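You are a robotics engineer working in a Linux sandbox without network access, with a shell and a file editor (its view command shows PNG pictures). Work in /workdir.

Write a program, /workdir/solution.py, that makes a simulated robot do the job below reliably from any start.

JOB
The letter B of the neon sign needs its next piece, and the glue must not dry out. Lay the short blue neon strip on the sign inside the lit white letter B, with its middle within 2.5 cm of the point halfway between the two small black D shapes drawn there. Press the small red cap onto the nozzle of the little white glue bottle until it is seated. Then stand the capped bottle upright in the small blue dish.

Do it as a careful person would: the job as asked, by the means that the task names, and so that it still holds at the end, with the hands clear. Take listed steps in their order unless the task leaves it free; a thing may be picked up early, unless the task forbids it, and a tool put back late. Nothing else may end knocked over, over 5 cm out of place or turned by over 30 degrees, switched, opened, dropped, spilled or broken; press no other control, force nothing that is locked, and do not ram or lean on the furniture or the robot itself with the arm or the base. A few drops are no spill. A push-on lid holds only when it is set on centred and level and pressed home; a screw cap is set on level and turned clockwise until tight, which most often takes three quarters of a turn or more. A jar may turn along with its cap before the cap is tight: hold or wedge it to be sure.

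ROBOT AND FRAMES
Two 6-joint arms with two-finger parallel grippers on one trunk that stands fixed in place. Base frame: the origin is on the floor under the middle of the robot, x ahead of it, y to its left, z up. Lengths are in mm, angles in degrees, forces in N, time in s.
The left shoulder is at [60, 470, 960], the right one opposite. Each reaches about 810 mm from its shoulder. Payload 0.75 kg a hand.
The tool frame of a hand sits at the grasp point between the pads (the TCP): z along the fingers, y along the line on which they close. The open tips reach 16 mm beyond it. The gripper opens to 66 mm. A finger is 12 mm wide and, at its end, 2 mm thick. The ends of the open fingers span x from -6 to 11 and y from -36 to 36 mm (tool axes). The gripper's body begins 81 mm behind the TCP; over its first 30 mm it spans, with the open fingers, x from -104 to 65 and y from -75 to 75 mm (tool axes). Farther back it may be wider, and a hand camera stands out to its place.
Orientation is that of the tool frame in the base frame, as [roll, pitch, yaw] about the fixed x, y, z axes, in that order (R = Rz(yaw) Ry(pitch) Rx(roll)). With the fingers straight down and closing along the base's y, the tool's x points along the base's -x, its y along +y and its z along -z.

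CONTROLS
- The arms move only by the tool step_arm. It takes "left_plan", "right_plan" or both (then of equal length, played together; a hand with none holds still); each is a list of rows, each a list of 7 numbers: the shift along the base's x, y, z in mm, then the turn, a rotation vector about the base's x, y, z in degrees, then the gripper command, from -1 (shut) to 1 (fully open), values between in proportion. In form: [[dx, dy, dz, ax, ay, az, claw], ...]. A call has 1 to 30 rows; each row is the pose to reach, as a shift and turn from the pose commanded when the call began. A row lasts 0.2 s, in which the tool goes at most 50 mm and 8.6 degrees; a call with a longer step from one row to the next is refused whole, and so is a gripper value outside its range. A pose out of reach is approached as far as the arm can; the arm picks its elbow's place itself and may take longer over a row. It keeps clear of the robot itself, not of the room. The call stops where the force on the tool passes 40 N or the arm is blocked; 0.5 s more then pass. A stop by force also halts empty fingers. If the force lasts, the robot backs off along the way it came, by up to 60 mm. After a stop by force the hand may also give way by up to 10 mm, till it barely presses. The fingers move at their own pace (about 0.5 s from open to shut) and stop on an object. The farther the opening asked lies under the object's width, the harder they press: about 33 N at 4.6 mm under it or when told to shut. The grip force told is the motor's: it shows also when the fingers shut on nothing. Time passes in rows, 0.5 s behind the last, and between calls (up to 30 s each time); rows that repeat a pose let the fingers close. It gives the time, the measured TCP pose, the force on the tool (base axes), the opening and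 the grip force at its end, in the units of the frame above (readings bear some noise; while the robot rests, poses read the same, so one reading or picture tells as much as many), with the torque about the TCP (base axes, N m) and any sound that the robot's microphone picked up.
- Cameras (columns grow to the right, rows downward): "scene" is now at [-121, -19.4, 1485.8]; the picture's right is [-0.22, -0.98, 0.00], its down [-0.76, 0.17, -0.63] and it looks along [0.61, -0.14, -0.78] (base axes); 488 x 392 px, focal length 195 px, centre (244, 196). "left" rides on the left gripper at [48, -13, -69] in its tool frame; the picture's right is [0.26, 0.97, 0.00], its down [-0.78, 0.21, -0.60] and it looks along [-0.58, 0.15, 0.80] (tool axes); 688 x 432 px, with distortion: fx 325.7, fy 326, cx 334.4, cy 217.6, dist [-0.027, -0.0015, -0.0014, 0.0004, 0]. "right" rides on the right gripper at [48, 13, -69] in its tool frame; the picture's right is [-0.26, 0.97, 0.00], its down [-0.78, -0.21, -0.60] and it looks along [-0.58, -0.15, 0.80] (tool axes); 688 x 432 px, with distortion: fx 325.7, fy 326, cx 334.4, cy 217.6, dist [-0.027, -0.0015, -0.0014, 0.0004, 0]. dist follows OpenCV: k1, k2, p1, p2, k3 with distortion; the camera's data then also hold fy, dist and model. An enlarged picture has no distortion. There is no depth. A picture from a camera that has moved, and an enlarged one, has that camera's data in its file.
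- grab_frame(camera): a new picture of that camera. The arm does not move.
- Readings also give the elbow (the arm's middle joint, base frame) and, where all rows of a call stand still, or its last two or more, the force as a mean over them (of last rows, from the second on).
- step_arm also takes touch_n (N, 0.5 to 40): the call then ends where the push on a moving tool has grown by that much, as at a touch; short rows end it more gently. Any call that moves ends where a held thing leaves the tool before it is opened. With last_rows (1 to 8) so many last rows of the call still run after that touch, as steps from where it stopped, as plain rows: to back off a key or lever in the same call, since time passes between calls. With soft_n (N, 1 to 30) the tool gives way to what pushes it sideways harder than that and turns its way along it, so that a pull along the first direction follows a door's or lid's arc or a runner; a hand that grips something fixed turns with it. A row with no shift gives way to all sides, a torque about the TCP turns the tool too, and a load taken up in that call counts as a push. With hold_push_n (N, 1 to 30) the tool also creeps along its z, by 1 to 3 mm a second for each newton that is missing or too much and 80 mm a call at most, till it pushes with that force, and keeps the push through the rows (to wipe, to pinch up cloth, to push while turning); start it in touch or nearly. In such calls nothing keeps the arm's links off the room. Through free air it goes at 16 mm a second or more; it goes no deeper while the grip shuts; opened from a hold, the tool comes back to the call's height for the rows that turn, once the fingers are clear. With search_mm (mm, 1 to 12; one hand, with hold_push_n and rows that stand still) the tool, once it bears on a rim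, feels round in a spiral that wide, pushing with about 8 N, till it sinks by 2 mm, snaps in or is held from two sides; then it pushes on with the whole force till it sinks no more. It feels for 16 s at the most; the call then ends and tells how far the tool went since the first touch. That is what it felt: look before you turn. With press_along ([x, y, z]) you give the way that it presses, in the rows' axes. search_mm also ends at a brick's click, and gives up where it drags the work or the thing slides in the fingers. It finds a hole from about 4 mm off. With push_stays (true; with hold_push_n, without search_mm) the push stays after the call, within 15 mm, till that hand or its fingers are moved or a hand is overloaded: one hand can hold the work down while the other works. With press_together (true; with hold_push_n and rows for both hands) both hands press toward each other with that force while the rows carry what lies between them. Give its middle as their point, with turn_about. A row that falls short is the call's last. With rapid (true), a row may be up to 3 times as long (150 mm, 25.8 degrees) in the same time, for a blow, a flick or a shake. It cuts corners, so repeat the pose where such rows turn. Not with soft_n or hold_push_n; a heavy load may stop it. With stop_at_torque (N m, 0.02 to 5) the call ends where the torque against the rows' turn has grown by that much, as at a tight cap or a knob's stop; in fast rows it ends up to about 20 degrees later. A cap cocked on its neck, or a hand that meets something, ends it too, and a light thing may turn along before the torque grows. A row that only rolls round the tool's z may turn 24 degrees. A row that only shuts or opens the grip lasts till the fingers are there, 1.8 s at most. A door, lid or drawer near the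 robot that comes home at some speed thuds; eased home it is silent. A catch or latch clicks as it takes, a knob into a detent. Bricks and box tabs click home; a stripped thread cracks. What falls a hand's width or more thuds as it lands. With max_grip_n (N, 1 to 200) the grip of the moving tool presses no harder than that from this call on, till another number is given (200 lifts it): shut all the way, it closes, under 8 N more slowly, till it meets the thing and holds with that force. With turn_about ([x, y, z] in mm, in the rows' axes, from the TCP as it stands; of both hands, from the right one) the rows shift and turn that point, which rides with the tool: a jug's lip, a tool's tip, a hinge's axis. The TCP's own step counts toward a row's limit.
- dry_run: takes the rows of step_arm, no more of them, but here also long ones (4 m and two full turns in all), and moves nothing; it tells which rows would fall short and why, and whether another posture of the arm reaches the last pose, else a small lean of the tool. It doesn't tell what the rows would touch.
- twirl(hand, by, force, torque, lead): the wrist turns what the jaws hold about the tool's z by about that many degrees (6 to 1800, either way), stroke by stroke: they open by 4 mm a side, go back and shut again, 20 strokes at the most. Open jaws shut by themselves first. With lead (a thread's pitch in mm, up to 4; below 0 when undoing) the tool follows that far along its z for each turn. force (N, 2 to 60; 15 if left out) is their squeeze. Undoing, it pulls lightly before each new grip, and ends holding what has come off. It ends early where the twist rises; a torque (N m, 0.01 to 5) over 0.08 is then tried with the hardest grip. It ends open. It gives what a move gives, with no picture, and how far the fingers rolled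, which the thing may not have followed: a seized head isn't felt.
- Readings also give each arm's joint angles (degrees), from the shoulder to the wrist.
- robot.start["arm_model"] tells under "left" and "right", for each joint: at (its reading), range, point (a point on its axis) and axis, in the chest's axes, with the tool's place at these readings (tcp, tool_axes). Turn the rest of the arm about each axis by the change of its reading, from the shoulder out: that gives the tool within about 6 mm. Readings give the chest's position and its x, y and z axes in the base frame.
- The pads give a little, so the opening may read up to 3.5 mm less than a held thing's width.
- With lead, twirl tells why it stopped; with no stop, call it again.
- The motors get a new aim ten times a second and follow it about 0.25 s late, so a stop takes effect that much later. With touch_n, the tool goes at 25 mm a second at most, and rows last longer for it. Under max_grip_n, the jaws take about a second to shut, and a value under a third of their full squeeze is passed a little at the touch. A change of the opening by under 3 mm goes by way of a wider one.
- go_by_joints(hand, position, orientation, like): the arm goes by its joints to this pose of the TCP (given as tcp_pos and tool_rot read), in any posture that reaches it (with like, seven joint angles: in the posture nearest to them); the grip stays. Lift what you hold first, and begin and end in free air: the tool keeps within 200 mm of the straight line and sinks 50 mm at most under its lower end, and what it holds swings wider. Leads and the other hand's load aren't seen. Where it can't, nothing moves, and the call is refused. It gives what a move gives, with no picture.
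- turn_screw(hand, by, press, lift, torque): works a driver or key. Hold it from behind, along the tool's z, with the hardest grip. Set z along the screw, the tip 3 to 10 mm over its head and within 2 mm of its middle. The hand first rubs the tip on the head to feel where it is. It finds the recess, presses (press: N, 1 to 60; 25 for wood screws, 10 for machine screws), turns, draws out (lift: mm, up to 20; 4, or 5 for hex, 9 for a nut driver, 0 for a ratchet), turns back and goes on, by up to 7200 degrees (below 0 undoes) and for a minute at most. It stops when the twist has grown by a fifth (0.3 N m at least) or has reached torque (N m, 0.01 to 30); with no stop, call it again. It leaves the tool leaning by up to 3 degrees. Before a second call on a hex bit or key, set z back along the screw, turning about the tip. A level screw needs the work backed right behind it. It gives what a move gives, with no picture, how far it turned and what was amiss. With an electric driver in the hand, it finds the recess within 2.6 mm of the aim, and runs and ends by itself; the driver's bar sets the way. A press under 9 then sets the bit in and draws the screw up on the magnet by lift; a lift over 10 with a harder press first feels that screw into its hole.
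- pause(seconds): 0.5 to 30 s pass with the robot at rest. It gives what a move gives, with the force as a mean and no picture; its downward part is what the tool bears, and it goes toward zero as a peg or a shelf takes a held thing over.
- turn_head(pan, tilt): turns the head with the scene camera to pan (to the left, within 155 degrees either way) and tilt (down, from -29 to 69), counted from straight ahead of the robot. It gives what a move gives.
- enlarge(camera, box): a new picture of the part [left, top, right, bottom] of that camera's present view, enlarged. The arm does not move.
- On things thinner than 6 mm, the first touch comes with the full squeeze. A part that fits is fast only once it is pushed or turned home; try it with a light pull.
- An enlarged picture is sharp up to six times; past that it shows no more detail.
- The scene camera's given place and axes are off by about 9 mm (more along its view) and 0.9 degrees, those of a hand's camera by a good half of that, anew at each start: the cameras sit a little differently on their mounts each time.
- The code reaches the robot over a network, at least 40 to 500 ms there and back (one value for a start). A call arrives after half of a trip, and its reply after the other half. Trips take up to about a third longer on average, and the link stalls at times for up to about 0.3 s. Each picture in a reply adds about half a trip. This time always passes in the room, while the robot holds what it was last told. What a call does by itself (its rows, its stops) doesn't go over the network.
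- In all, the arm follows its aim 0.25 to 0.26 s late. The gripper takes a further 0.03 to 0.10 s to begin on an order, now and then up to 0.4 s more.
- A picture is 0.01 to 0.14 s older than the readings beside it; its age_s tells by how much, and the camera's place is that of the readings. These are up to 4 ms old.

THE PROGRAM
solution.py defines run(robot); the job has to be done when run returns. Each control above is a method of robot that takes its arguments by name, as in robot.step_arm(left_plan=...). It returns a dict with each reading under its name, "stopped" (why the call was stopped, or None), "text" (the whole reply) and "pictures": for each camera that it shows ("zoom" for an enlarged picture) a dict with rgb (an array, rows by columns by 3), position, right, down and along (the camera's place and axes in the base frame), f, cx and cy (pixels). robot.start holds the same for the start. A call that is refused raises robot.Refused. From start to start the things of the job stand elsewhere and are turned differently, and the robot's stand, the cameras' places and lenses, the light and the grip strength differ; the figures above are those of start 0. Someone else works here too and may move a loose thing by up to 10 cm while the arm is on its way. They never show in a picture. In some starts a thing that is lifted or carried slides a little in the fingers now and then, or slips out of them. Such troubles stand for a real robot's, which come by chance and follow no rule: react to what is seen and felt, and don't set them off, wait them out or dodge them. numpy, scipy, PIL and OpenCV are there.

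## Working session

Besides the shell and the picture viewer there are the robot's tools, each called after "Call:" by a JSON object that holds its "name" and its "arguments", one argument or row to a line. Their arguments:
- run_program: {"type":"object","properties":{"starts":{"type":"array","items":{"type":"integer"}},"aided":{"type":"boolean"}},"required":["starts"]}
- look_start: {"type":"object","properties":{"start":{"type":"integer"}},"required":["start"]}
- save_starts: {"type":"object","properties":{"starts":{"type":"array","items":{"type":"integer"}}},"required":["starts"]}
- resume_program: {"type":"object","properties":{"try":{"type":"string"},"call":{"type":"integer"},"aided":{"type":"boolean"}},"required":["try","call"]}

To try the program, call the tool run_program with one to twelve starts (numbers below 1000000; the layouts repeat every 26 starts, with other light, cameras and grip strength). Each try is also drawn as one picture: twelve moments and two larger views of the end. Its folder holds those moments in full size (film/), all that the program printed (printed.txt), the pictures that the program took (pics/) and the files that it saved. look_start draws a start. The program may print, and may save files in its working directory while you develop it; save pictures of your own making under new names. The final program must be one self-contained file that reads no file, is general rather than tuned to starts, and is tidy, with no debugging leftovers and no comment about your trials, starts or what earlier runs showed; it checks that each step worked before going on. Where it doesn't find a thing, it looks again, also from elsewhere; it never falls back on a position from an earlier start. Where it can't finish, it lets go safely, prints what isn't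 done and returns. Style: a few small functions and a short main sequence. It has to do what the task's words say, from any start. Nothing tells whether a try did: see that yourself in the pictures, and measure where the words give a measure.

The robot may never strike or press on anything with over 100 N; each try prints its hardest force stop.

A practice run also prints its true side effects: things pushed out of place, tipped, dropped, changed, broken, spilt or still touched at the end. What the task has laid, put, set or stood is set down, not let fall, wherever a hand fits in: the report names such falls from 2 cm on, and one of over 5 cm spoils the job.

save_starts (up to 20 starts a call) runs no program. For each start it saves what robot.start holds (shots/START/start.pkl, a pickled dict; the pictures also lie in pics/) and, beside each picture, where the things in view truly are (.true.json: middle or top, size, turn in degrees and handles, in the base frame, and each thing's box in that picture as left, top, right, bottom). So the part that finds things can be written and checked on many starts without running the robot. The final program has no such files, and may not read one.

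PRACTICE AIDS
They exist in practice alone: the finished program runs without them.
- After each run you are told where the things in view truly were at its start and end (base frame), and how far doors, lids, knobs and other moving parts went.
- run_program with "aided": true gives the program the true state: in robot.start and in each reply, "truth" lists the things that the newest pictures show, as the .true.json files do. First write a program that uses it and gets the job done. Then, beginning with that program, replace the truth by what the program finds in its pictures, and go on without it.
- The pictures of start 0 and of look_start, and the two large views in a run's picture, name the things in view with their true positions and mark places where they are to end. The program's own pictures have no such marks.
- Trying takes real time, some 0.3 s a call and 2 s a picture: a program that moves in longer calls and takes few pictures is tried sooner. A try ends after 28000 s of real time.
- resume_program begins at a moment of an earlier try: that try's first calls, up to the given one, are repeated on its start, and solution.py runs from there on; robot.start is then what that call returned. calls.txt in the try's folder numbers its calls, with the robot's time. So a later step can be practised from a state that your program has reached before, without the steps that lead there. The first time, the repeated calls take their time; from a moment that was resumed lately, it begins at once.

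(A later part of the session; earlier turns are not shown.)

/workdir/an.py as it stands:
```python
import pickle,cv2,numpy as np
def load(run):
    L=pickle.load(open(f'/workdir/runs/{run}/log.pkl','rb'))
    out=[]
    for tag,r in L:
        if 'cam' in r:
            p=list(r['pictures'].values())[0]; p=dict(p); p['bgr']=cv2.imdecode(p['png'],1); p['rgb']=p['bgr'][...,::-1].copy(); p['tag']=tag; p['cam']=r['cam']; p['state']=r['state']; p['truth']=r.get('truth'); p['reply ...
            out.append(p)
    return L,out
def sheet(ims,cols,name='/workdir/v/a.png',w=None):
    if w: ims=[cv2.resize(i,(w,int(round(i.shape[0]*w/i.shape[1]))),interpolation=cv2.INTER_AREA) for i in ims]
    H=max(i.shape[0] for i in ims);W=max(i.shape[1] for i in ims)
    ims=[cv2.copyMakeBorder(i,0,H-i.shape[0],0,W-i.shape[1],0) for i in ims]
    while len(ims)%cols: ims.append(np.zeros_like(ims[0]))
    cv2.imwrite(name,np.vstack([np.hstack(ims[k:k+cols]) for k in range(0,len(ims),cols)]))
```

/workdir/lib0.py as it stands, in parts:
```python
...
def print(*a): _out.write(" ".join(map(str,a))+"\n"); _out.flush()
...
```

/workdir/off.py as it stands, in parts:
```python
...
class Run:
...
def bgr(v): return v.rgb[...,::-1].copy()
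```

View /workdir/v/a.png

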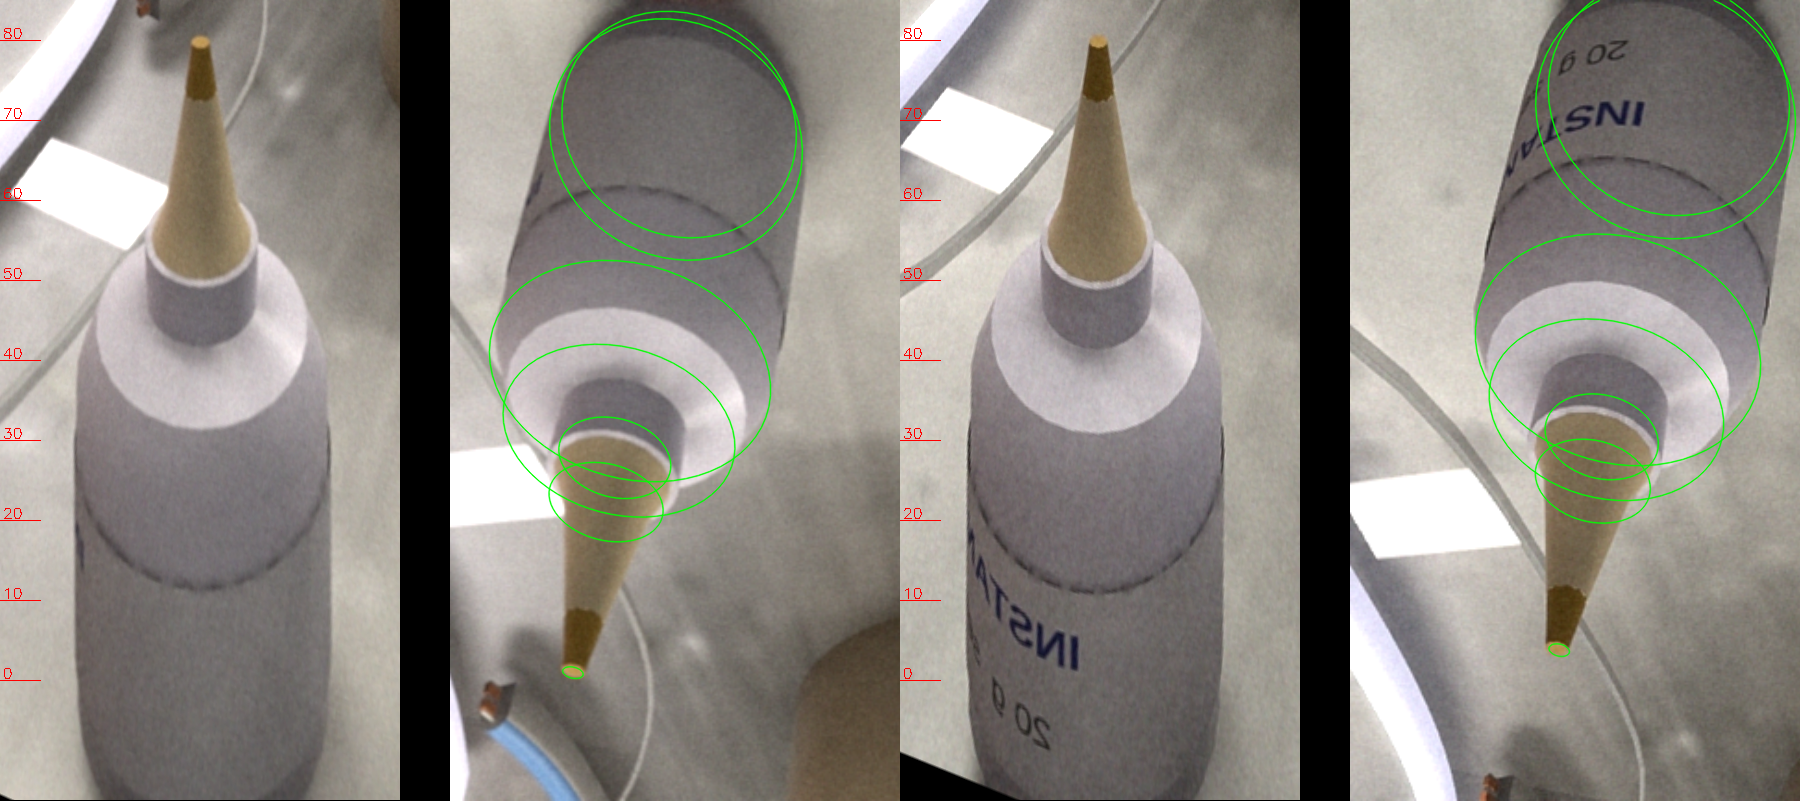

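```bash
cd /workdir; ls; ls src runs; cat src/a_geom.py; cat src/b_arm.py
```

```text
__pycache__
an.py
boxfit.py
caltest.py
errmodel.py
gauge.py
lag.py
lag2.py
lagfit.py
lib0.py
mk.sh
off.py
pics
runs
sfm.py
shots
solution.py
src
start0
tab.py
v
runs:
003_start0
004_start0
004_start26
004_start3
005_start0
006_start0
006_start3
007_start0

src:
a_geom.py
b_arm.py
c_cal.py
dev.py
x1.py
x2.py
"""Lay the neon strip in the letter B, cap the glue bottle and stand it in the dish.

Poses are 4x4 matrices in the base frame; lengths are in mm.
"""
import itertools

import cv2
import numpy as np
from scipy.optimize import least_squares
from scipy.spatial.transform import Rotation

UP = np.array([0.0, 0.0, 1.0])
JOINTS = [0, 1, 3, 4, 5, 6]                 # the readings that belong to real joints


class Trouble(Exception):
    """A step that cannot be finished."""


# ---------------------------------------------------------------- geometry

def unit(v):
    return v / np.linalg.norm(v, axis=-1, keepdims=True)


def turn(vector):
    """Rotation matrix of a rotation vector in degrees."""
    return cv2.Rodrigues(np.radians(np.asarray(vector, float)))[0]


def turn_of(matrix):
    return Rotation.from_matrix(matrix).as_rotvec(degrees=True)


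def pose_of(position, rotation):
    pose = np.eye(4)
    pose[:3, :3], pose[:3, 3] = rotation, position
    return pose


def shifted(pose, by):
    return pose_of(pose[:3, 3] + by, pose[:3, :3])


def carried(pose, points):
    return points @ pose[:3, :3].T + pose[:3, 3]


def gap(start, end):
    """Shift and turn that lead from one pose to another."""
    return np.r_[end[:3, 3] - start[:3, 3], turn_of(end[:3, :3] @ start[:3, :3].T)]


def advanced(pose, step):
    return pose_of(pose[:3, 3] + step[:3], turn(step[3:]) @ pose[:3, :3])


def leaning(heading, pitch=0.0, roll=0.0):
    """Tool axes with the fingers down, leaning toward the heading and to its left."""
    return turn([0, 0, heading]) @ turn([0, -pitch, 0]) @ turn([roll, 0, 0]) @ np.diag([-1.0, 1.0, -1.0])


class Chain:
    """Kinematics of one arm; joint angles are in degrees."""

    def __init__(self, start, side):
        model = start["arm_model"][side]
        chest = pose_of(start["chest position"], np.transpose(start["chest axes"]))
        self.zero = np.array(model["at"])[JOINTS]
        self.limits = np.array(model["range"])[JOINTS].T
        self.axes = unit(np.array(model["axis"])[JOINTS]) @ chest[:3, :3].T
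        self.points = carried(chest, np.array(model["point"])[JOINTS])
        axes = Rotation.from_matrix(np.transpose(model["tool_axes"])).as_matrix()
        self.tool = chest @ pose_of(model["tcp"], axes)
        self.shoulder = self.points[1]
        self.hand_length = np.linalg.norm(self.tool[:3, 3] - self.points[4])
        self.length = np.linalg.norm(np.diff(self.points[[1, 2, 4]], axis=0), axis=1).sum()

    def forward(self, angles, jacobian=False):
        link, axes, points = np.eye(4), [], []
        for axis, point, angle in zip(self.axes, self.points, angles - self.zero):
            axes.append(link[:3, :3] @ axis)
            points.append(carried(link, point))
            rotation = turn(axis * angle)
            link = link @ pose_of(point - rotation @ point, rotation)
        pose = link @ self.tool
        if not jacobian:
            return pose
        return pose, np.c_[np.radians(np.cross(axes, pose[:3, 3] - points)), axes].T

    def inverse(self, pose, near):
        angles = np.array(near, float)
        for _ in range(25):
            reached, jacobian = self.forward(angles, jacobian=True)
            step = np.linalg.solve(jacobian.T @ jacobian + 1e-4 * np.eye(6), jacobian.T @ gap(reached, pose))
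            angles = np.clip(angles + step * min(1, 25 / (np.abs(step).max() + 1e-9)), *self.limits)
            if np.abs(step).max() < 0.01:
                break
        return angles

    def slack(self, pose):
        """How far the wrist stays inside the arm's reach."""
        return self.length - np.linalg.norm(pose[:3, 3] - self.hand_length * pose[:3, 2] - self.shoulder)


# ---------------------------------------------------------------- pictures

class View:
    """An undistorted picture, with the arm's joint angles when it was taken."""

    def __init__(self, picture, arm):
        self.arm, self.angles = arm, arm.read_angles()
        axes = Rotation.from_matrix(np.c_[picture["right"], picture["down"], picture["along"]])
        self.in_hand = np.linalg.inv(arm.forward(self.angles)) @ pose_of(picture["position"], axes.as_matrix())
        self.f = picture["f"]
        self.lens = np.array([[self.f, 0, picture["cx"]], [0, picture.get("fy", self.f), picture["cy"]], [0, 0, 1]])
        self.rgb = np.ascontiguousarray(picture["rgb"][..., :3])
        if "dist" in picture:
            self.rgb = cv2.undistort(self.rgb, self.lens, np.array(picture["dist"], float))
        self.place()

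    def place(self):
        """Set the camera's pose from the arm's present calibration."""
        errors = self.arm.errors
        self.tool = self.arm.forward(self.angles + errors[:6])
        self.pose = self.tool @ pose_of(errors[6:9], turn(errors[9:])) @ self.in_hand

    def pixels(self, points):
        local = (points - self.pose[:3, 3]) @ self.pose[:3, :3] @ self.lens.T
        return local[..., :2] / np.maximum(local[..., 2:], 1.0)

    def local_rays(self, pixels):
        return unit(np.c_[pixels, np.ones(len(pixels))] @ np.linalg.inv(self.lens).T)


# ---------------------------------------------------------------- arms

class Arm(Chain):
    """One arm, moved in true poses: its joint errors and its joints' dead bands are made up for."""

    DEAD_BAND = np.array([0.17, 1.1, 0.55, 0.22, 0.33, 0.25])       # half widths

    def __init__(self, robot, side):
        super().__init__(robot.start, side)
        self.robot, self.side, self.reply = robot, side, robot.start
        self.sign = 1 if side == "left" else -1
        self.errors = np.zeros(12)          # joint offsets, then the camera mount's shift and turn
        self.aim = self.read_angles()       # what the joints were last told
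        self.lead = np.zeros(6)             # how far the aim runs ahead of the joints in free air
        self.band = np.zeros(6)             # where the joints stand in their dead bands
        self.opening = 66.0

    def reading(self, name):
        return self.reply[f"{self.side}_{name}"]

    def read_angles(self):
        axes = Rotation.from_euler("xyz", self.reading("tool_rot"), degrees=True).as_matrix()
        return self.inverse(pose_of(self.reading("tcp_pos"), axes), np.array(self.reading("joint angles"))[JOINTS])

    def angles(self):
        return self.read_angles() + self.errors[:6]

    def pose(self):
        return self.forward(self.angles())

    def play(self, aims, **options):
        """Send a list of joint aims as rows."""
        rows, base = [], self.forward(self.aim)
        for aim in aims:
            while len(rows) < 30:
                step = gap(self.forward(self.aim), self.forward(aim))
                share = 1 / max(1, np.linalg.norm(step[:3]) / 42, np.linalg.norm(step[3:]) / 7)
                self.aim = self.aim + share * (aim - self.aim)
                rows.append([*gap(base, self.forward(self.aim)).tolist(), self.opening / 33 - 1])
                if share == 1:
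                    break
            else:
                break
        self.reply = self.robot.step_arm(**{f"{self.side}_plan": rows}, **options)

    def follow(self, path, free=True, **options):
        """Run through a list of true joint angles; `free` says that nothing will be touched."""
        last, aims = self.read_angles(), []
        for angles in np.array(path) - self.errors[:6]:
            band = np.clip(self.band + 4 * (angles - last), -self.DEAD_BAND, self.DEAD_BAND)
            self.lead, self.band, last = self.lead + band - self.band, band, angles
            aims.append(angles + self.lead)
        self.play(aims + aims[-1:], **options)
        if free:
            self.lead = self.aim - self.read_angles()

    def swing(self, pose):
        """Go by the joints, through free air."""
        start = self.angles()
        goal = self.inverse(pose, start)
        step = gap(self.forward(start), pose)
        rows = int(np.clip(max(np.linalg.norm(step[:3]) / 22, np.linalg.norm(step[3:]) / 4.5), 3, 24))
        shares = np.sin(np.linspace(0, np.pi / 2, rows + 1)[1:])
        self.follow([start + share * (goal - start) for share in shares])

    def glide(self, pose, pace=10.0, **options):
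        """Go in a straight line, by about `pace` mm a row."""
        angles = self.angles()
        start = self.forward(angles)
        step = gap(start, pose)
        rows = int(np.clip(np.ceil(max(np.linalg.norm(step[:3]) / pace, np.linalg.norm(step[3:]) / 3.5)), 1, 26))
        path = []
        for share in np.linspace(0, 1, rows + 1)[1:]:
            angles = self.inverse(advanced(start, share * step), angles)
            path.append(angles)
        self.follow(path, **options)

    def settle(self, pose, within=0.8):
        """Correct in free air until the tool stands at the pose."""
        for _ in range(6):
            miss = gap(self.pose(), pose)
            if np.linalg.norm(miss * [1, 1, 0.6, 0.8, 0.8, 0.4]) < within:
                break
            self.glide(pose)

    def grip(self, opening, **options):
        self.opening = opening
        self.play([self.aim] * 3, **options)

    def look(self, box=None):
        reply = (self.robot.grab_frame(camera=self.side) if box is None else
                 self.robot.enlarge(camera=self.side, box=[int(edge) for edge in box]))
        return View(reply["pictures"][self.side if box is None else "zoom"], self)
```

```bash
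cd /workdir; cat src/c_cal.py; cat src/dev.py; cat src/x2.py; cat off.py; cat mk.sh
```

```text
# ---------------------------------------------------------------- calibration

# x, y toward the arm's own side, z, heading toward the other side, pitch, roll
SURVEY = [(250, 190, 1070, 10, 0, 0), (290, 60, 1060, -10, 5, 10), (330, 230, 1025, 55, 10, 0),
          (400, 160, 1015, 70, 0, -12), (440, 190, 1030, 10, -5, 18), (490, 100, 1020, 30, 25, 0),
          (410, 40, 1020, 0, 18, 22), (330, 70, 1010, -30, 12, 15), (370, -10, 1040, 50, 25, 0),
          (280, 100, 1040, 80, 0, -12)]
ERROR_SPREAD = np.array([0.6, 0.5, 0.5, 2.5, 2, 2, 4, 4, 4, 0.35, 0.35, 0.35])


def park(arm):
    arm.swing(pose_of([235, arm.sign * 310, 1090], leaning(-arm.sign * 20)))


def survey(arm):
    views = []
    for x, y, z, heading, pitch, roll in SURVEY:
        arm.swing(pose_of([x, arm.sign * y, z], leaning(-arm.sign * heading, pitch, -arm.sign * roll)))
        views.append(arm.look())
    park(arm)
    return views


def features(views):
    """Rays and descriptors of the image features of one camera, its fingers left out."""
    greys = [cv2.cvtColor(view.rgb, cv2.COLOR_RGB2GRAY) for view in views]
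    brightest = np.percentile(greys, 85, axis=0)
    free = cv2.erode(np.uint8(brightest > 0.35 * np.percentile(brightest, 90)), np.ones((11, 11)))
    for view, grey in zip(views, greys):
        keys, codes = cv2.SIFT_create(1200, contrastThreshold=0.012).detectAndCompute(grey, free)
        yield view.local_rays([key.pt for key in keys]), np.sqrt(codes / codes.sum(1, keepdims=True))


def matched_rays(first, second):
    likeness = first[1] @ second[1].T
    rows, best = np.arange(len(likeness)), likeness.argmax(1)
    mutual, top = likeness.argmax(0)[best] == rows, likeness[rows, best]
    likeness[rows, best] = 0
    keep = mutual & (1 - top < 0.64 * (1 - likeness.max(1)))
    a, b = first[0][keep], second[0][best[keep]]
    if len(a) >= 15:
        _, agree = cv2.findEssentialMat(a[:, :2] / a[:, 2:], b[:, :2] / b[:, 2:], np.eye(3),
                                        cv2.USAC_MAGSAC, 0.999, 0.0037)
        if agree is not None and agree.sum() >= 12:
            return a[agree.ravel() > 0], b[agree.ravel() > 0]
    return a[:0], b[:0]


def calibrate(arms, views):
    """Fit joint offsets and camera mounts so that rays to the same feature meet."""
    views = [[view for view in views if view.arm is arm] for arm in arms]
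    found = [feature for own in views for feature in features(own)]
    views = sum(views, [])
    pairs = list(itertools.combinations(range(len(views)), 2))
    matches = [matched_rays(found[i], found[j]) for i, j in pairs]
    first, second = np.repeat(pairs, [len(a) for a, _ in matches], axis=0).T
    rays_a, rays_b = map(np.vstack, zip(*matches))

    def misses(scaled):
        for arm, errors in zip(arms, scaled.reshape(-1, 12)):
            arm.errors = errors * ERROR_SPREAD
        for view in views:
            view.place()
        poses = np.array([view.pose for view in views])
        a = np.einsum("nij,nj->ni", poses[first, :3, :3], rays_a)
        b = np.einsum("nij,nj->ni", poses[second, :3, :3], rays_b)
        base = poses[first, :3, 3] - poses[second, :3, 3]
        across_a, across_b = np.cross(base, a), np.cross(base, b)
        return views[0].f * (across_a * b).sum(1) / np.sqrt((across_a ** 2 + across_b ** 2).sum(1))

    def cost(scaled, width):
        miss = misses(scaled)
        return np.r_[np.sign(miss) * width * np.sqrt(np.log1p((miss / width) ** 2)), scaled * max(width, 1)]

    scaled = np.zeros(12 * len(arms))
    for width in (20, 5, 1.5, 0.6):
        scaled = least_squares(cost, scaled, args=(width,), max_nfev=12).x
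    if np.sum(np.abs(misses(scaled)) < 1) < 300:
        raise Trouble("the hand cameras could not be calibrated")


# ======== DEV ========
import pickle, time as _time, traceback
np.set_printoptions(suppress=True, linewidth=200, precision=2)
_out = open("out.txt", "w")
LOG = []
def say(*a):
    _out.write(" ".join(str(np.round(x, 2)) if isinstance(x, (float, np.floating)) else str(x) for x in a) + "\n"); _out.flush()
class Proxy:
    def __init__(s, robot):
        s._r = robot; s.start = robot.start; s.Refused = robot.Refused; s.T = {}; s.n = 0; s.t = 0
        s._log('start', {}, robot.start)
    def _log(s, name, kw, r):
        for t in r.get('truth', []): s.T[t['name']] = t
        s.t = r.get('time', s.t)
        r2 = dict(r)
        if r.get('pictures'):
            r2['pictures'] = {c: {**{k: v for k, v in p.items() if k != 'rgb'}, 'png': cv2.imencode('.png', p['rgb'][..., ::-1])[1]} for c, p in r['pictures'].items()}
        LOG.append((name, kw, r2))
        if r.get('stopped'): say('   STOPPED', s.n, r['stopped'])
        for k in r:
            if 'sound' in k or 'heard' in k or 'micro' in k: say('   SOUND', s.n, k, r[k])
    def __getattr__(s, name):
        f = getattr(s._r, name)
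        def call(**kw):
            r = f(**kw); s.n += 1; s._log(name, kw, r); return r
        return call
VIEWS = []
_vi = View.__init__
def _vinit(self, picture, arm):
    _vi(self, picture, arm); self.n = len(LOG) - 1
    VIEWS.append(dict(n=self.n, side=arm.side, angles=self.angles, width=arm.reading('width'), opening=arm.opening))
View.__init__ = _vinit
ARMS = []
_ai = Arm.__init__
def _ainit(self, *a):
    _ai(self, *a); ARMS.append(self)
Arm.__init__ = _ainit
MOVES = []
_fo = Arm.follow
def _follow(self, path, **kw):
    q0 = self.angles(); _fo(self, path, **kw)
    MOVES.append(dict(n=len(LOG) - 1, side=self.side, q0=q0, path=np.array(path), q1=self.angles(), lead=self.aim - self.read_angles(), err=gap(self.forward(path[-1]), self.pose())))
Arm.follow = _follow
_main = run
def run(robot):
    p = Proxy(robot)
    try: _main(p)
    except Exception: say(traceback.format_exc()); print(traceback.format_exc()[-600:])
    finally: pickle.dump(dict(log=LOG, views=VIEWS, moves=MOVES, errors={a.side: a.errors for a in ARMS}), open('log.pkl', 'wb'))


CAP = [(8.6, 0), (8.6, 8), (5.5, 32.6)]
NOZ = [(6.0, 55.7), (1.1, 80)]
def zoom_on(arm, point, radius):
    pic = arm.robot.start['pictures'][arm.side]
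    v = View(pic, arm); 
    v.in_hand = np.linalg.inv(arm.forward(arm.zero)) @ pose_of(pic['position'], Rotation.from_matrix(np.c_[pic["right"], pic["down"], pic["along"]]).as_matrix()); v.place()
    c = v.pixels(point); r = v.f * radius / np.linalg.norm(point - v.pose[:3, 3])
    return arm.look(np.r_[c - [1.59 * r, r], c + [1.59 * r, r]].clip(0, [688, 432, 688, 432]))
def rings(prof):
    a = np.linspace(0, 2 * np.pi, 40)
    return np.vstack([np.c_[r * np.cos(a), r * np.sin(a), z + 0 * a] for r, z in prof])
def blob(m, u):
    n, l, st, ce = cv2.connectedComponentsWithStats(m.astype(np.uint8)); i = 1 + np.argmin(np.linalg.norm(ce[1:] - u, axis=1) + 1e3 * (st[1:, 4] < 200))
    return max(cv2.findContours(np.uint8(l == i), cv2.RETR_EXTERNAL, cv2.CHAIN_APPROX_NONE)[0], key=cv2.contourArea)[:, 0]
def red(v):
    f = v.rgb.astype(float); return (f[..., 0] - f[..., 1]) / (f[..., 0] + f[..., 1] + 10) > 0.25
def tan(v):
    f = cv2.GaussianBlur(v.rgb.astype(np.float32), (0, 0), 1.2); return (f[..., 0] - f[..., 2]) / (f.sum(2) + 20) > 0.085
def fit(V, fn, prof, x0):
    a = np.linspace(0, 2 * np.pi, 48, endpoint=False); D = np.c_[np.cos(a), np.sin(a)]; P = rings(prof)
    S = [(blob(fn(v), v.pixels(x0 + P.mean(0))) @ D.T).max(0) + .5 for v in V]
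    o = least_squares(lambda x: np.concatenate([(v.pixels(P + x) @ D.T).max(0) - s for v, s in zip(V, S)]), x0, loss='soft_l1')
    say('fit', o.x, np.std(o.fun)); return o.x
def heading(arm, p): return np.degrees(np.arctan2(p[1] - arm.shoulder[1], p[0] - arm.shoulder[0]))
def st(arm, tag, P=None):
    say(tag, arm.robot.n, arm.pose()[:3, 3], '' if P is None else gap(P, arm.pose()), 'F', arm.reading('ft_force'), 'w', arm.reading('width'), arm.reading('grip_force'))
def run(robot):
    arms = [Arm(robot, s) for s in ('left', 'right')]
    for a in arms: park(a)
    views = [v for a in arms for v in survey(a)]
    calibrate(arms, views)
    T = robot.T; cap = np.array(T['glue cap']['centre']) - [0, 0, 16]; bot = np.array(T['glue bottle']['centre']) - [0, 0, 40]
    L, R = arms; a = R; pitch = 26
    def look_round(obj, z, mid, rad):
        V = []
        for dh in (-22, 22):
            hd = heading(a, obj) + dh; d = turn([0, 0, hd])[:, 0]
            a.swing(pose_of(obj - 25 * d + [0, 0, z], leaning(hd, pitch))); V.append(zoom_on(a, obj + [0, 0, mid], rad))
        return V
    a.swing(pose_of([370, -60, 1020], leaning(50, pitch)))
    bot = fit(look_round(bot, 125, 68, 28), tan, NOZ, bot)
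    cap = fit(look_round(cap, 75, 16, 28), red, CAP, cap)
    Rg = leaning(heading(a, cap), pitch); G = pose_of(cap + [0, 0, 14] - 10 * Rg[:, 2], Rg)
    a.grip(36); a.swing(shifted(G, [0, 0, 45])); st(a, 'hover', shifted(G, [0, 0, 45]))
    a.glide(shifted(G, [0, 0, 15]), 6); st(a, 'down', shifted(G, [0, 0, 15])); a.glide(G, 4); st(a, 'down', G); a.settle(G); st(a, 'settled', G); a.look()
    a.grip(0, max_grip_n=20); st(a, 'shut', G); a.grip(0); st(a, 'shut', G)
    held = np.linalg.inv(a.pose()) @ pose_of(cap, np.eye(3)); held[1, 3] = 0; say('held', held[:3, 3])
    zoom_on(a, cap + [0, 0, 16], 28)
    a.glide(shifted(G, [0, 0, 92])); st(a, 'up', shifted(G, [0, 0, 92])); zoom_on(a, carried(a.pose() @ held, np.array([0, 0, 16])), 28)
    def at(z): return pose_of(bot + [0, 0, z], turn([0, 0, heading(a, bot) - heading(a, cap)])) @ np.linalg.inv(held)
    a.glide(at(100)); st(a, 'over', at(100)); a.glide(at(86), 4); st(a, 'over', at(86)); a.settle(at(86)); st(a, 'over', at(86)); zoom_on(a, bot + [0, 0, 80], 35)
    for z in (80, 73, 66, 60):
        a.glide(at(z), 2.5); st(a, z, at(z))
    zoom_on(a, bot + [0, 0, 60], 35)
    for z in (56, 52, 48, 44, 40, 36, 32, 28, 24):
        a.glide(at(z), 2.5, free=False); st(a, z, at(z)); say('    cap z', (a.pose() @ held)[:3, 3] - bot)
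        if z % 8 == 0: zoom_on(a, bot + [0, 0, 50], 35); say(T['glue cap'], T['glue bottle'])
    a.glide(at(48), 4, free=False); st(a, 'relax', at(48))
    a.glide(at(60), 3); st(a, 'pull', at(60)); zoom_on(a, bot + [0, 0, 50], 50); say(T['glue cap'], T['glue bottle'])
    say([r['text'][-200:] for n, k, r in LOG if 'click' in r.get('text', '')])
"""offline access to a dev run"""
import pickle,sys,os,glob,time,types
def source(parts):
    return ''.join(open('/workdir/src/'+p).read() for p in parts)
PARTS=sorted(os.path.basename(p) for p in glob.glob('/workdir/src/[a-m]_*.py'))
exec(source(PARTS))
from an import sheet
np.set_printoptions(suppress=True,linewidth=200,precision=2)
class Run:
    def __init__(s,run):
        s.D=pickle.load(open(f'/workdir/runs/{run}/log.pkl','rb')); s.log=s.D['log']; s.moves=s.D['moves']; s.name=run
        rb=types.SimpleNamespace(start=s.log[0][2])
        s.arms={h:Arm(rb,h) for h in ('left','right')}
        for h,a in s.arms.items(): a.errors=s.D['errors'][h]
        s.T={}
        for _,_,r in s.log[::-1]:
            for t in r.get('truth',[]): s.T[t['name']]=t
        s.views=[]
        for v in s.D['views']:
            a=s.arms[v['side']]; p=dict(list(s.log[v['n']][2]['pictures'].values())[0]); p['rgb']=cv2.imdecode(p['png'],1)[...,::-1]
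            a.reply=[r for _,_,r in s.log[:v['n']+1] if 'left_tcp_pos' in r][-1]
            w=View(p,a); w.n=v['n']; w.width=v['width']; w.truth={t['name']:t for t in s.log[v['n']][2].get('truth',[])}; s.views.append(w)
def bgr(v): return v.rgb[...,::-1].copy()
#!/bin/bash
# mk.sh parts... -> solution.py
cd /workdir/src; cat "$@" > ../solution.py; python3 -m py_compile ../solution.py
```

```bash
cd /workdir; python3 - <<'E'
import re
s=open('off.py').read()
s=s.replace("        for v in s.D['views']:\n","        for v in s.D['views']:\n            if s.log[v['n']][0] not in ('grab_frame','enlarge') or any(w.n==v['n'] for w in s.views): continue\n")
open('off.py','w').write(s)
E
cat runs/007_start0/out.txt | cut -c1-220; cat > t.py <<'E'
from off import *
r=Run('007_start0')
V=r.views[20:]
print([v.n for v in V])
sheet([bgr(v) for v in V[2:11]],3,w=500)
E
python3 t.py; grep -n "def sheet" -A12 an.py
```

```text
fit [432.99  46.43 850.51] 0.5
fit [378.99 -65.09 850.06] 0.63
hover 55 [376.35 -65.51 920.93] [ 0.07  3.03  2.88  1.09 -0.71  0.72] F [3.4, 1.5, 6.0] w 36.0 0.0
down 56 [373.85 -72.15 885.06] [-2.43 -3.61 -2.99 -0.46  0.21 -0.29] F [2.8, 2.3, 5.9] w 36.0 0.0
down 57 [374.55 -69.82 870.65] [-1.73 -1.28 -2.39 -0.29  0.75  0.31] F [-5.1, -4.6, 4.6] w 36.0 0.1
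settled 60 [376.4  -68.65 873.89] [ 0.12 -0.11  0.84 -0.3  -0.38 -0.22] F [4.9, 4.0, -7.7] w 36.0 0.1
shut 62 [376.48 -67.22 875.73] [ 0.2   1.31  2.69  0.04 -0.43 -0.13] F [4.9, 5.4, -1.6] w 18.9 17.6
shut 63 [376.49 -67.03 876.23] [ 0.21  1.51  3.19  0.04 -0.44 -0.13] F [4.3, 5.2, -0.9] w 18.9 18.4
held [ 8.85  0.   24.83]
up 65 [379.12 -65.13 972.5 ] [ 2.84  3.4   7.46  0.7  -0.45 -0.34] F [-1.4, 0.9, -8.2] w 18.9 18.2
over 67 [431.14  43.29 971.65] [ 0.08 -0.74 -5.04 -0.54 -0.37 -0.2 ] F [-17.3, -23.9, -7.7] w 13.1 18.5
   STOPPED 68 stopped in row 4 (right hand): the held thing left the tool; the commanded pose is now the measured one
   SOUND 68 heard thud
over 68 [431.54  42.93 959.66] [ 0.48 -1.09 -3.04 -0.04  0.27 -0.2 ] F [-10.3, -15.4, -6.1] w 0.0 26.2
over 74 [431.59  43.33 961.38] [ 0.52 -0.7  -1.31 -0.24 -0.13  0.16] F [5.7, 7.1, 5.7] w 0.0 26.2
80 76 [430.04  44.56 954.08] [-1.02  0.53 -2.62 -0.02  0.12 -0.32] F [8.1, 9.9, 5.2] w 0.0 25.3
73 77 [431.5   43.18 947.72] [ 0.43 -0.85 -1.97  0.03  0.23  0.28] F [7.1, 11.2, 6.3] w 0.0 25.8
66 78 [431.63  44.31 944.96] [ 0.56  0.28  2.27  0.13 -0.33 -0.19] F [6.3, 7.9, 5.7] w 0.0 26.0
60 79 [430.03  43.51 935.29] [-1.03 -0.51 -1.41 -0.24 -0.12  0.31] F [7.0, 9.6, 4.7] w 0.0 25.8
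56 81 [430.67  43.12 934.84] [-0.39 -0.9   2.15  0.04  0.22  0.15] F [-4.7, -6.1, 1.5] w 0.0 25.4
    cap z [-0.5  -0.88 58.14]
{'name': 'glue cap', 'centre': [551.0, 187.0, 858.0], 'size': [20.0, 20.0, 33.0], 'yaw': 164.0, 'tilt': 98, 'foot_top_z': [843.0, 874.0]} {'name': 'glue bottle', 'centre': [403.0, 8.0, 866.0], 'size': [31.0, 31.0, 80.0],
52 83 [431.25  44.16 932.22] [ 0.19  0.13  3.53  0.35 -0.04 -0.12] F [5.1, 6.8, 5.7] w 0.0 25.7
    cap z [ 0.21  0.29 55.55]
48 84 [431.04  44.58 930.52] [-0.03  0.55  5.82  0.43 -0.1  -0.11] F [4.8, 4.9, 6.0] w 0.0 25.9
    cap z [ 0.03  0.74 53.84]
{'name': 'glue cap', 'centre': [551.0, 187.0, 858.0], 'size': [20.0, 20.0, 33.0], 'yaw': 164.0, 'tilt': 98, 'foot_top_z': [843.0, 874.0]} {'name': 'glue bottle', 'centre': [403.0, 8.0, 866.0], 'size': [31.0, 31.0, 80.0],
44 86 [431.29  44.09 926.42] [ 0.22  0.07  5.73  0.29 -0.42  0.34] F [-5.1, -9.2, 0.3] w 0.0 25.5
    cap z [ 0.4   0.21 49.76]
40 87 [431.28  44.2  923.83] [ 0.21  0.18  7.14  0.4  -0.31 -0.16] F [2.9, 3.7, 6.2] w 0.0 25.9
    cap z [ 0.36  0.35 47.17]
{'name': 'glue cap', 'centre': [551.0, 187.0, 858.0], 'size': [20.0, 20.0, 33.0], 'yaw': 164.0, 'tilt': 98, 'foot_top_z': [843.0, 874.0]} {'name': 'glue bottle', 'centre': [403.0, 8.0, 866.0], 'size': [31.0, 31.0, 80.0],
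36 89 [429.18  45.05 917.88] [-1.88  1.02  5.19  0.57 -0.07  0.42] F [2.8, 6.3, 5.5] w 0.0 25.8
    cap z [-1.87  1.29 41.22]
32 90 [431.88  43.73 915.24] [ 0.81 -0.29  6.55  0.35 -0.36 -0.07] F [2.7, 2.9, 6.3] w 0.0 25.7
    cap z [ 0.98 -0.14 38.58]
{'name': 'glue cap', 'centre': [551.0, 187.0, 858.0], 'size': [20.0, 20.0, 33.0], 'yaw': 164.0, 'tilt': 98, 'foot_top_z': [843.0, 874.0]} {'name': 'glue bottle', 'centre': [403.0, 8.0, 866.0], 'size': [31.0, 31.0, 80.0],
28 92 [431.64  44.46 912.71] [ 0.57  0.43  8.02  0.65 -0.16 -0.36] F [2.9, 2.1, 6.9] w 0.0 25.8
    cap z [ 0.67  0.72 36.06]
24 93 [431.6   44.57 907.63] [ 0.53  0.54  6.93  0.41 -0.28  0.22] F [-0.1, -1.2, 4.1] w 0.0 25.5
    cap z [ 0.65  0.74 30.96]
{'name': 'glue cap', 'centre': [551.0, 187.0, 858.0], 'size': [20.0, 20.0, 33.0], 'yaw': 164.0, 'tilt': 98, 'foot_top_z': [843.0, 874.0]} {'name': 'glue bottle', 'centre': [403.0, 8.0, 866.0], 'size': [31.0, 31.0, 80.0],
relax 95 [432.48  45.34 929.36] [ 1.42  1.32  4.67  0.03 -0.11  0.13] F [-2.5, -3.1, -8.7] w 0.0 26.3
pull 96 [432.19  45.42 940.74] [ 1.12  1.39  4.05  0.18 -0.24  0.08] F [-0.3, 1.2, -8.4] w 0.0 25.6
{'name': 'glue cap', 'centre': [551.0, 187.0, 858.0], 'size': [20.0, 20.0, 33.0], 'yaw': 164.0, 'tilt': 98, 'foot_top_z': [843.0, 874.0]} {'name': 'glue bottle', 'centre': [403.0, 8.0, 866.0], 'size': [31.0, 31.0, 80.0],
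[]
[47, 49, 51, 53, 61, 64, 66, 75, 80, 82, 85, 88, 91, 94, 97]
10:def sheet(ims,cols,name='/workdir/v/a.png',w=None):
11-    if w: ims=[cv2.resize(i,(w,int(round(i.shape[0]*w/i.shape[1]))),interpolation=cv2.INTER_AREA) for i in ims]
12-    H=max(i.shape[0] for i in ims);W=max(i.shape[1] for i in ims)
13-    ims=[cv2.copyMakeBorder(i,0,H-i.shape[0],0,W-i.shape[1],0) for i in ims]
14-    while len(ims)%cols: ims.append(np.zeros_like(ims[0]))
15-    cv2.imwrite(name,np.vstack([np.hstack(ims[k:k+cols]) for k in range(0,len(ims),cols)]))
```

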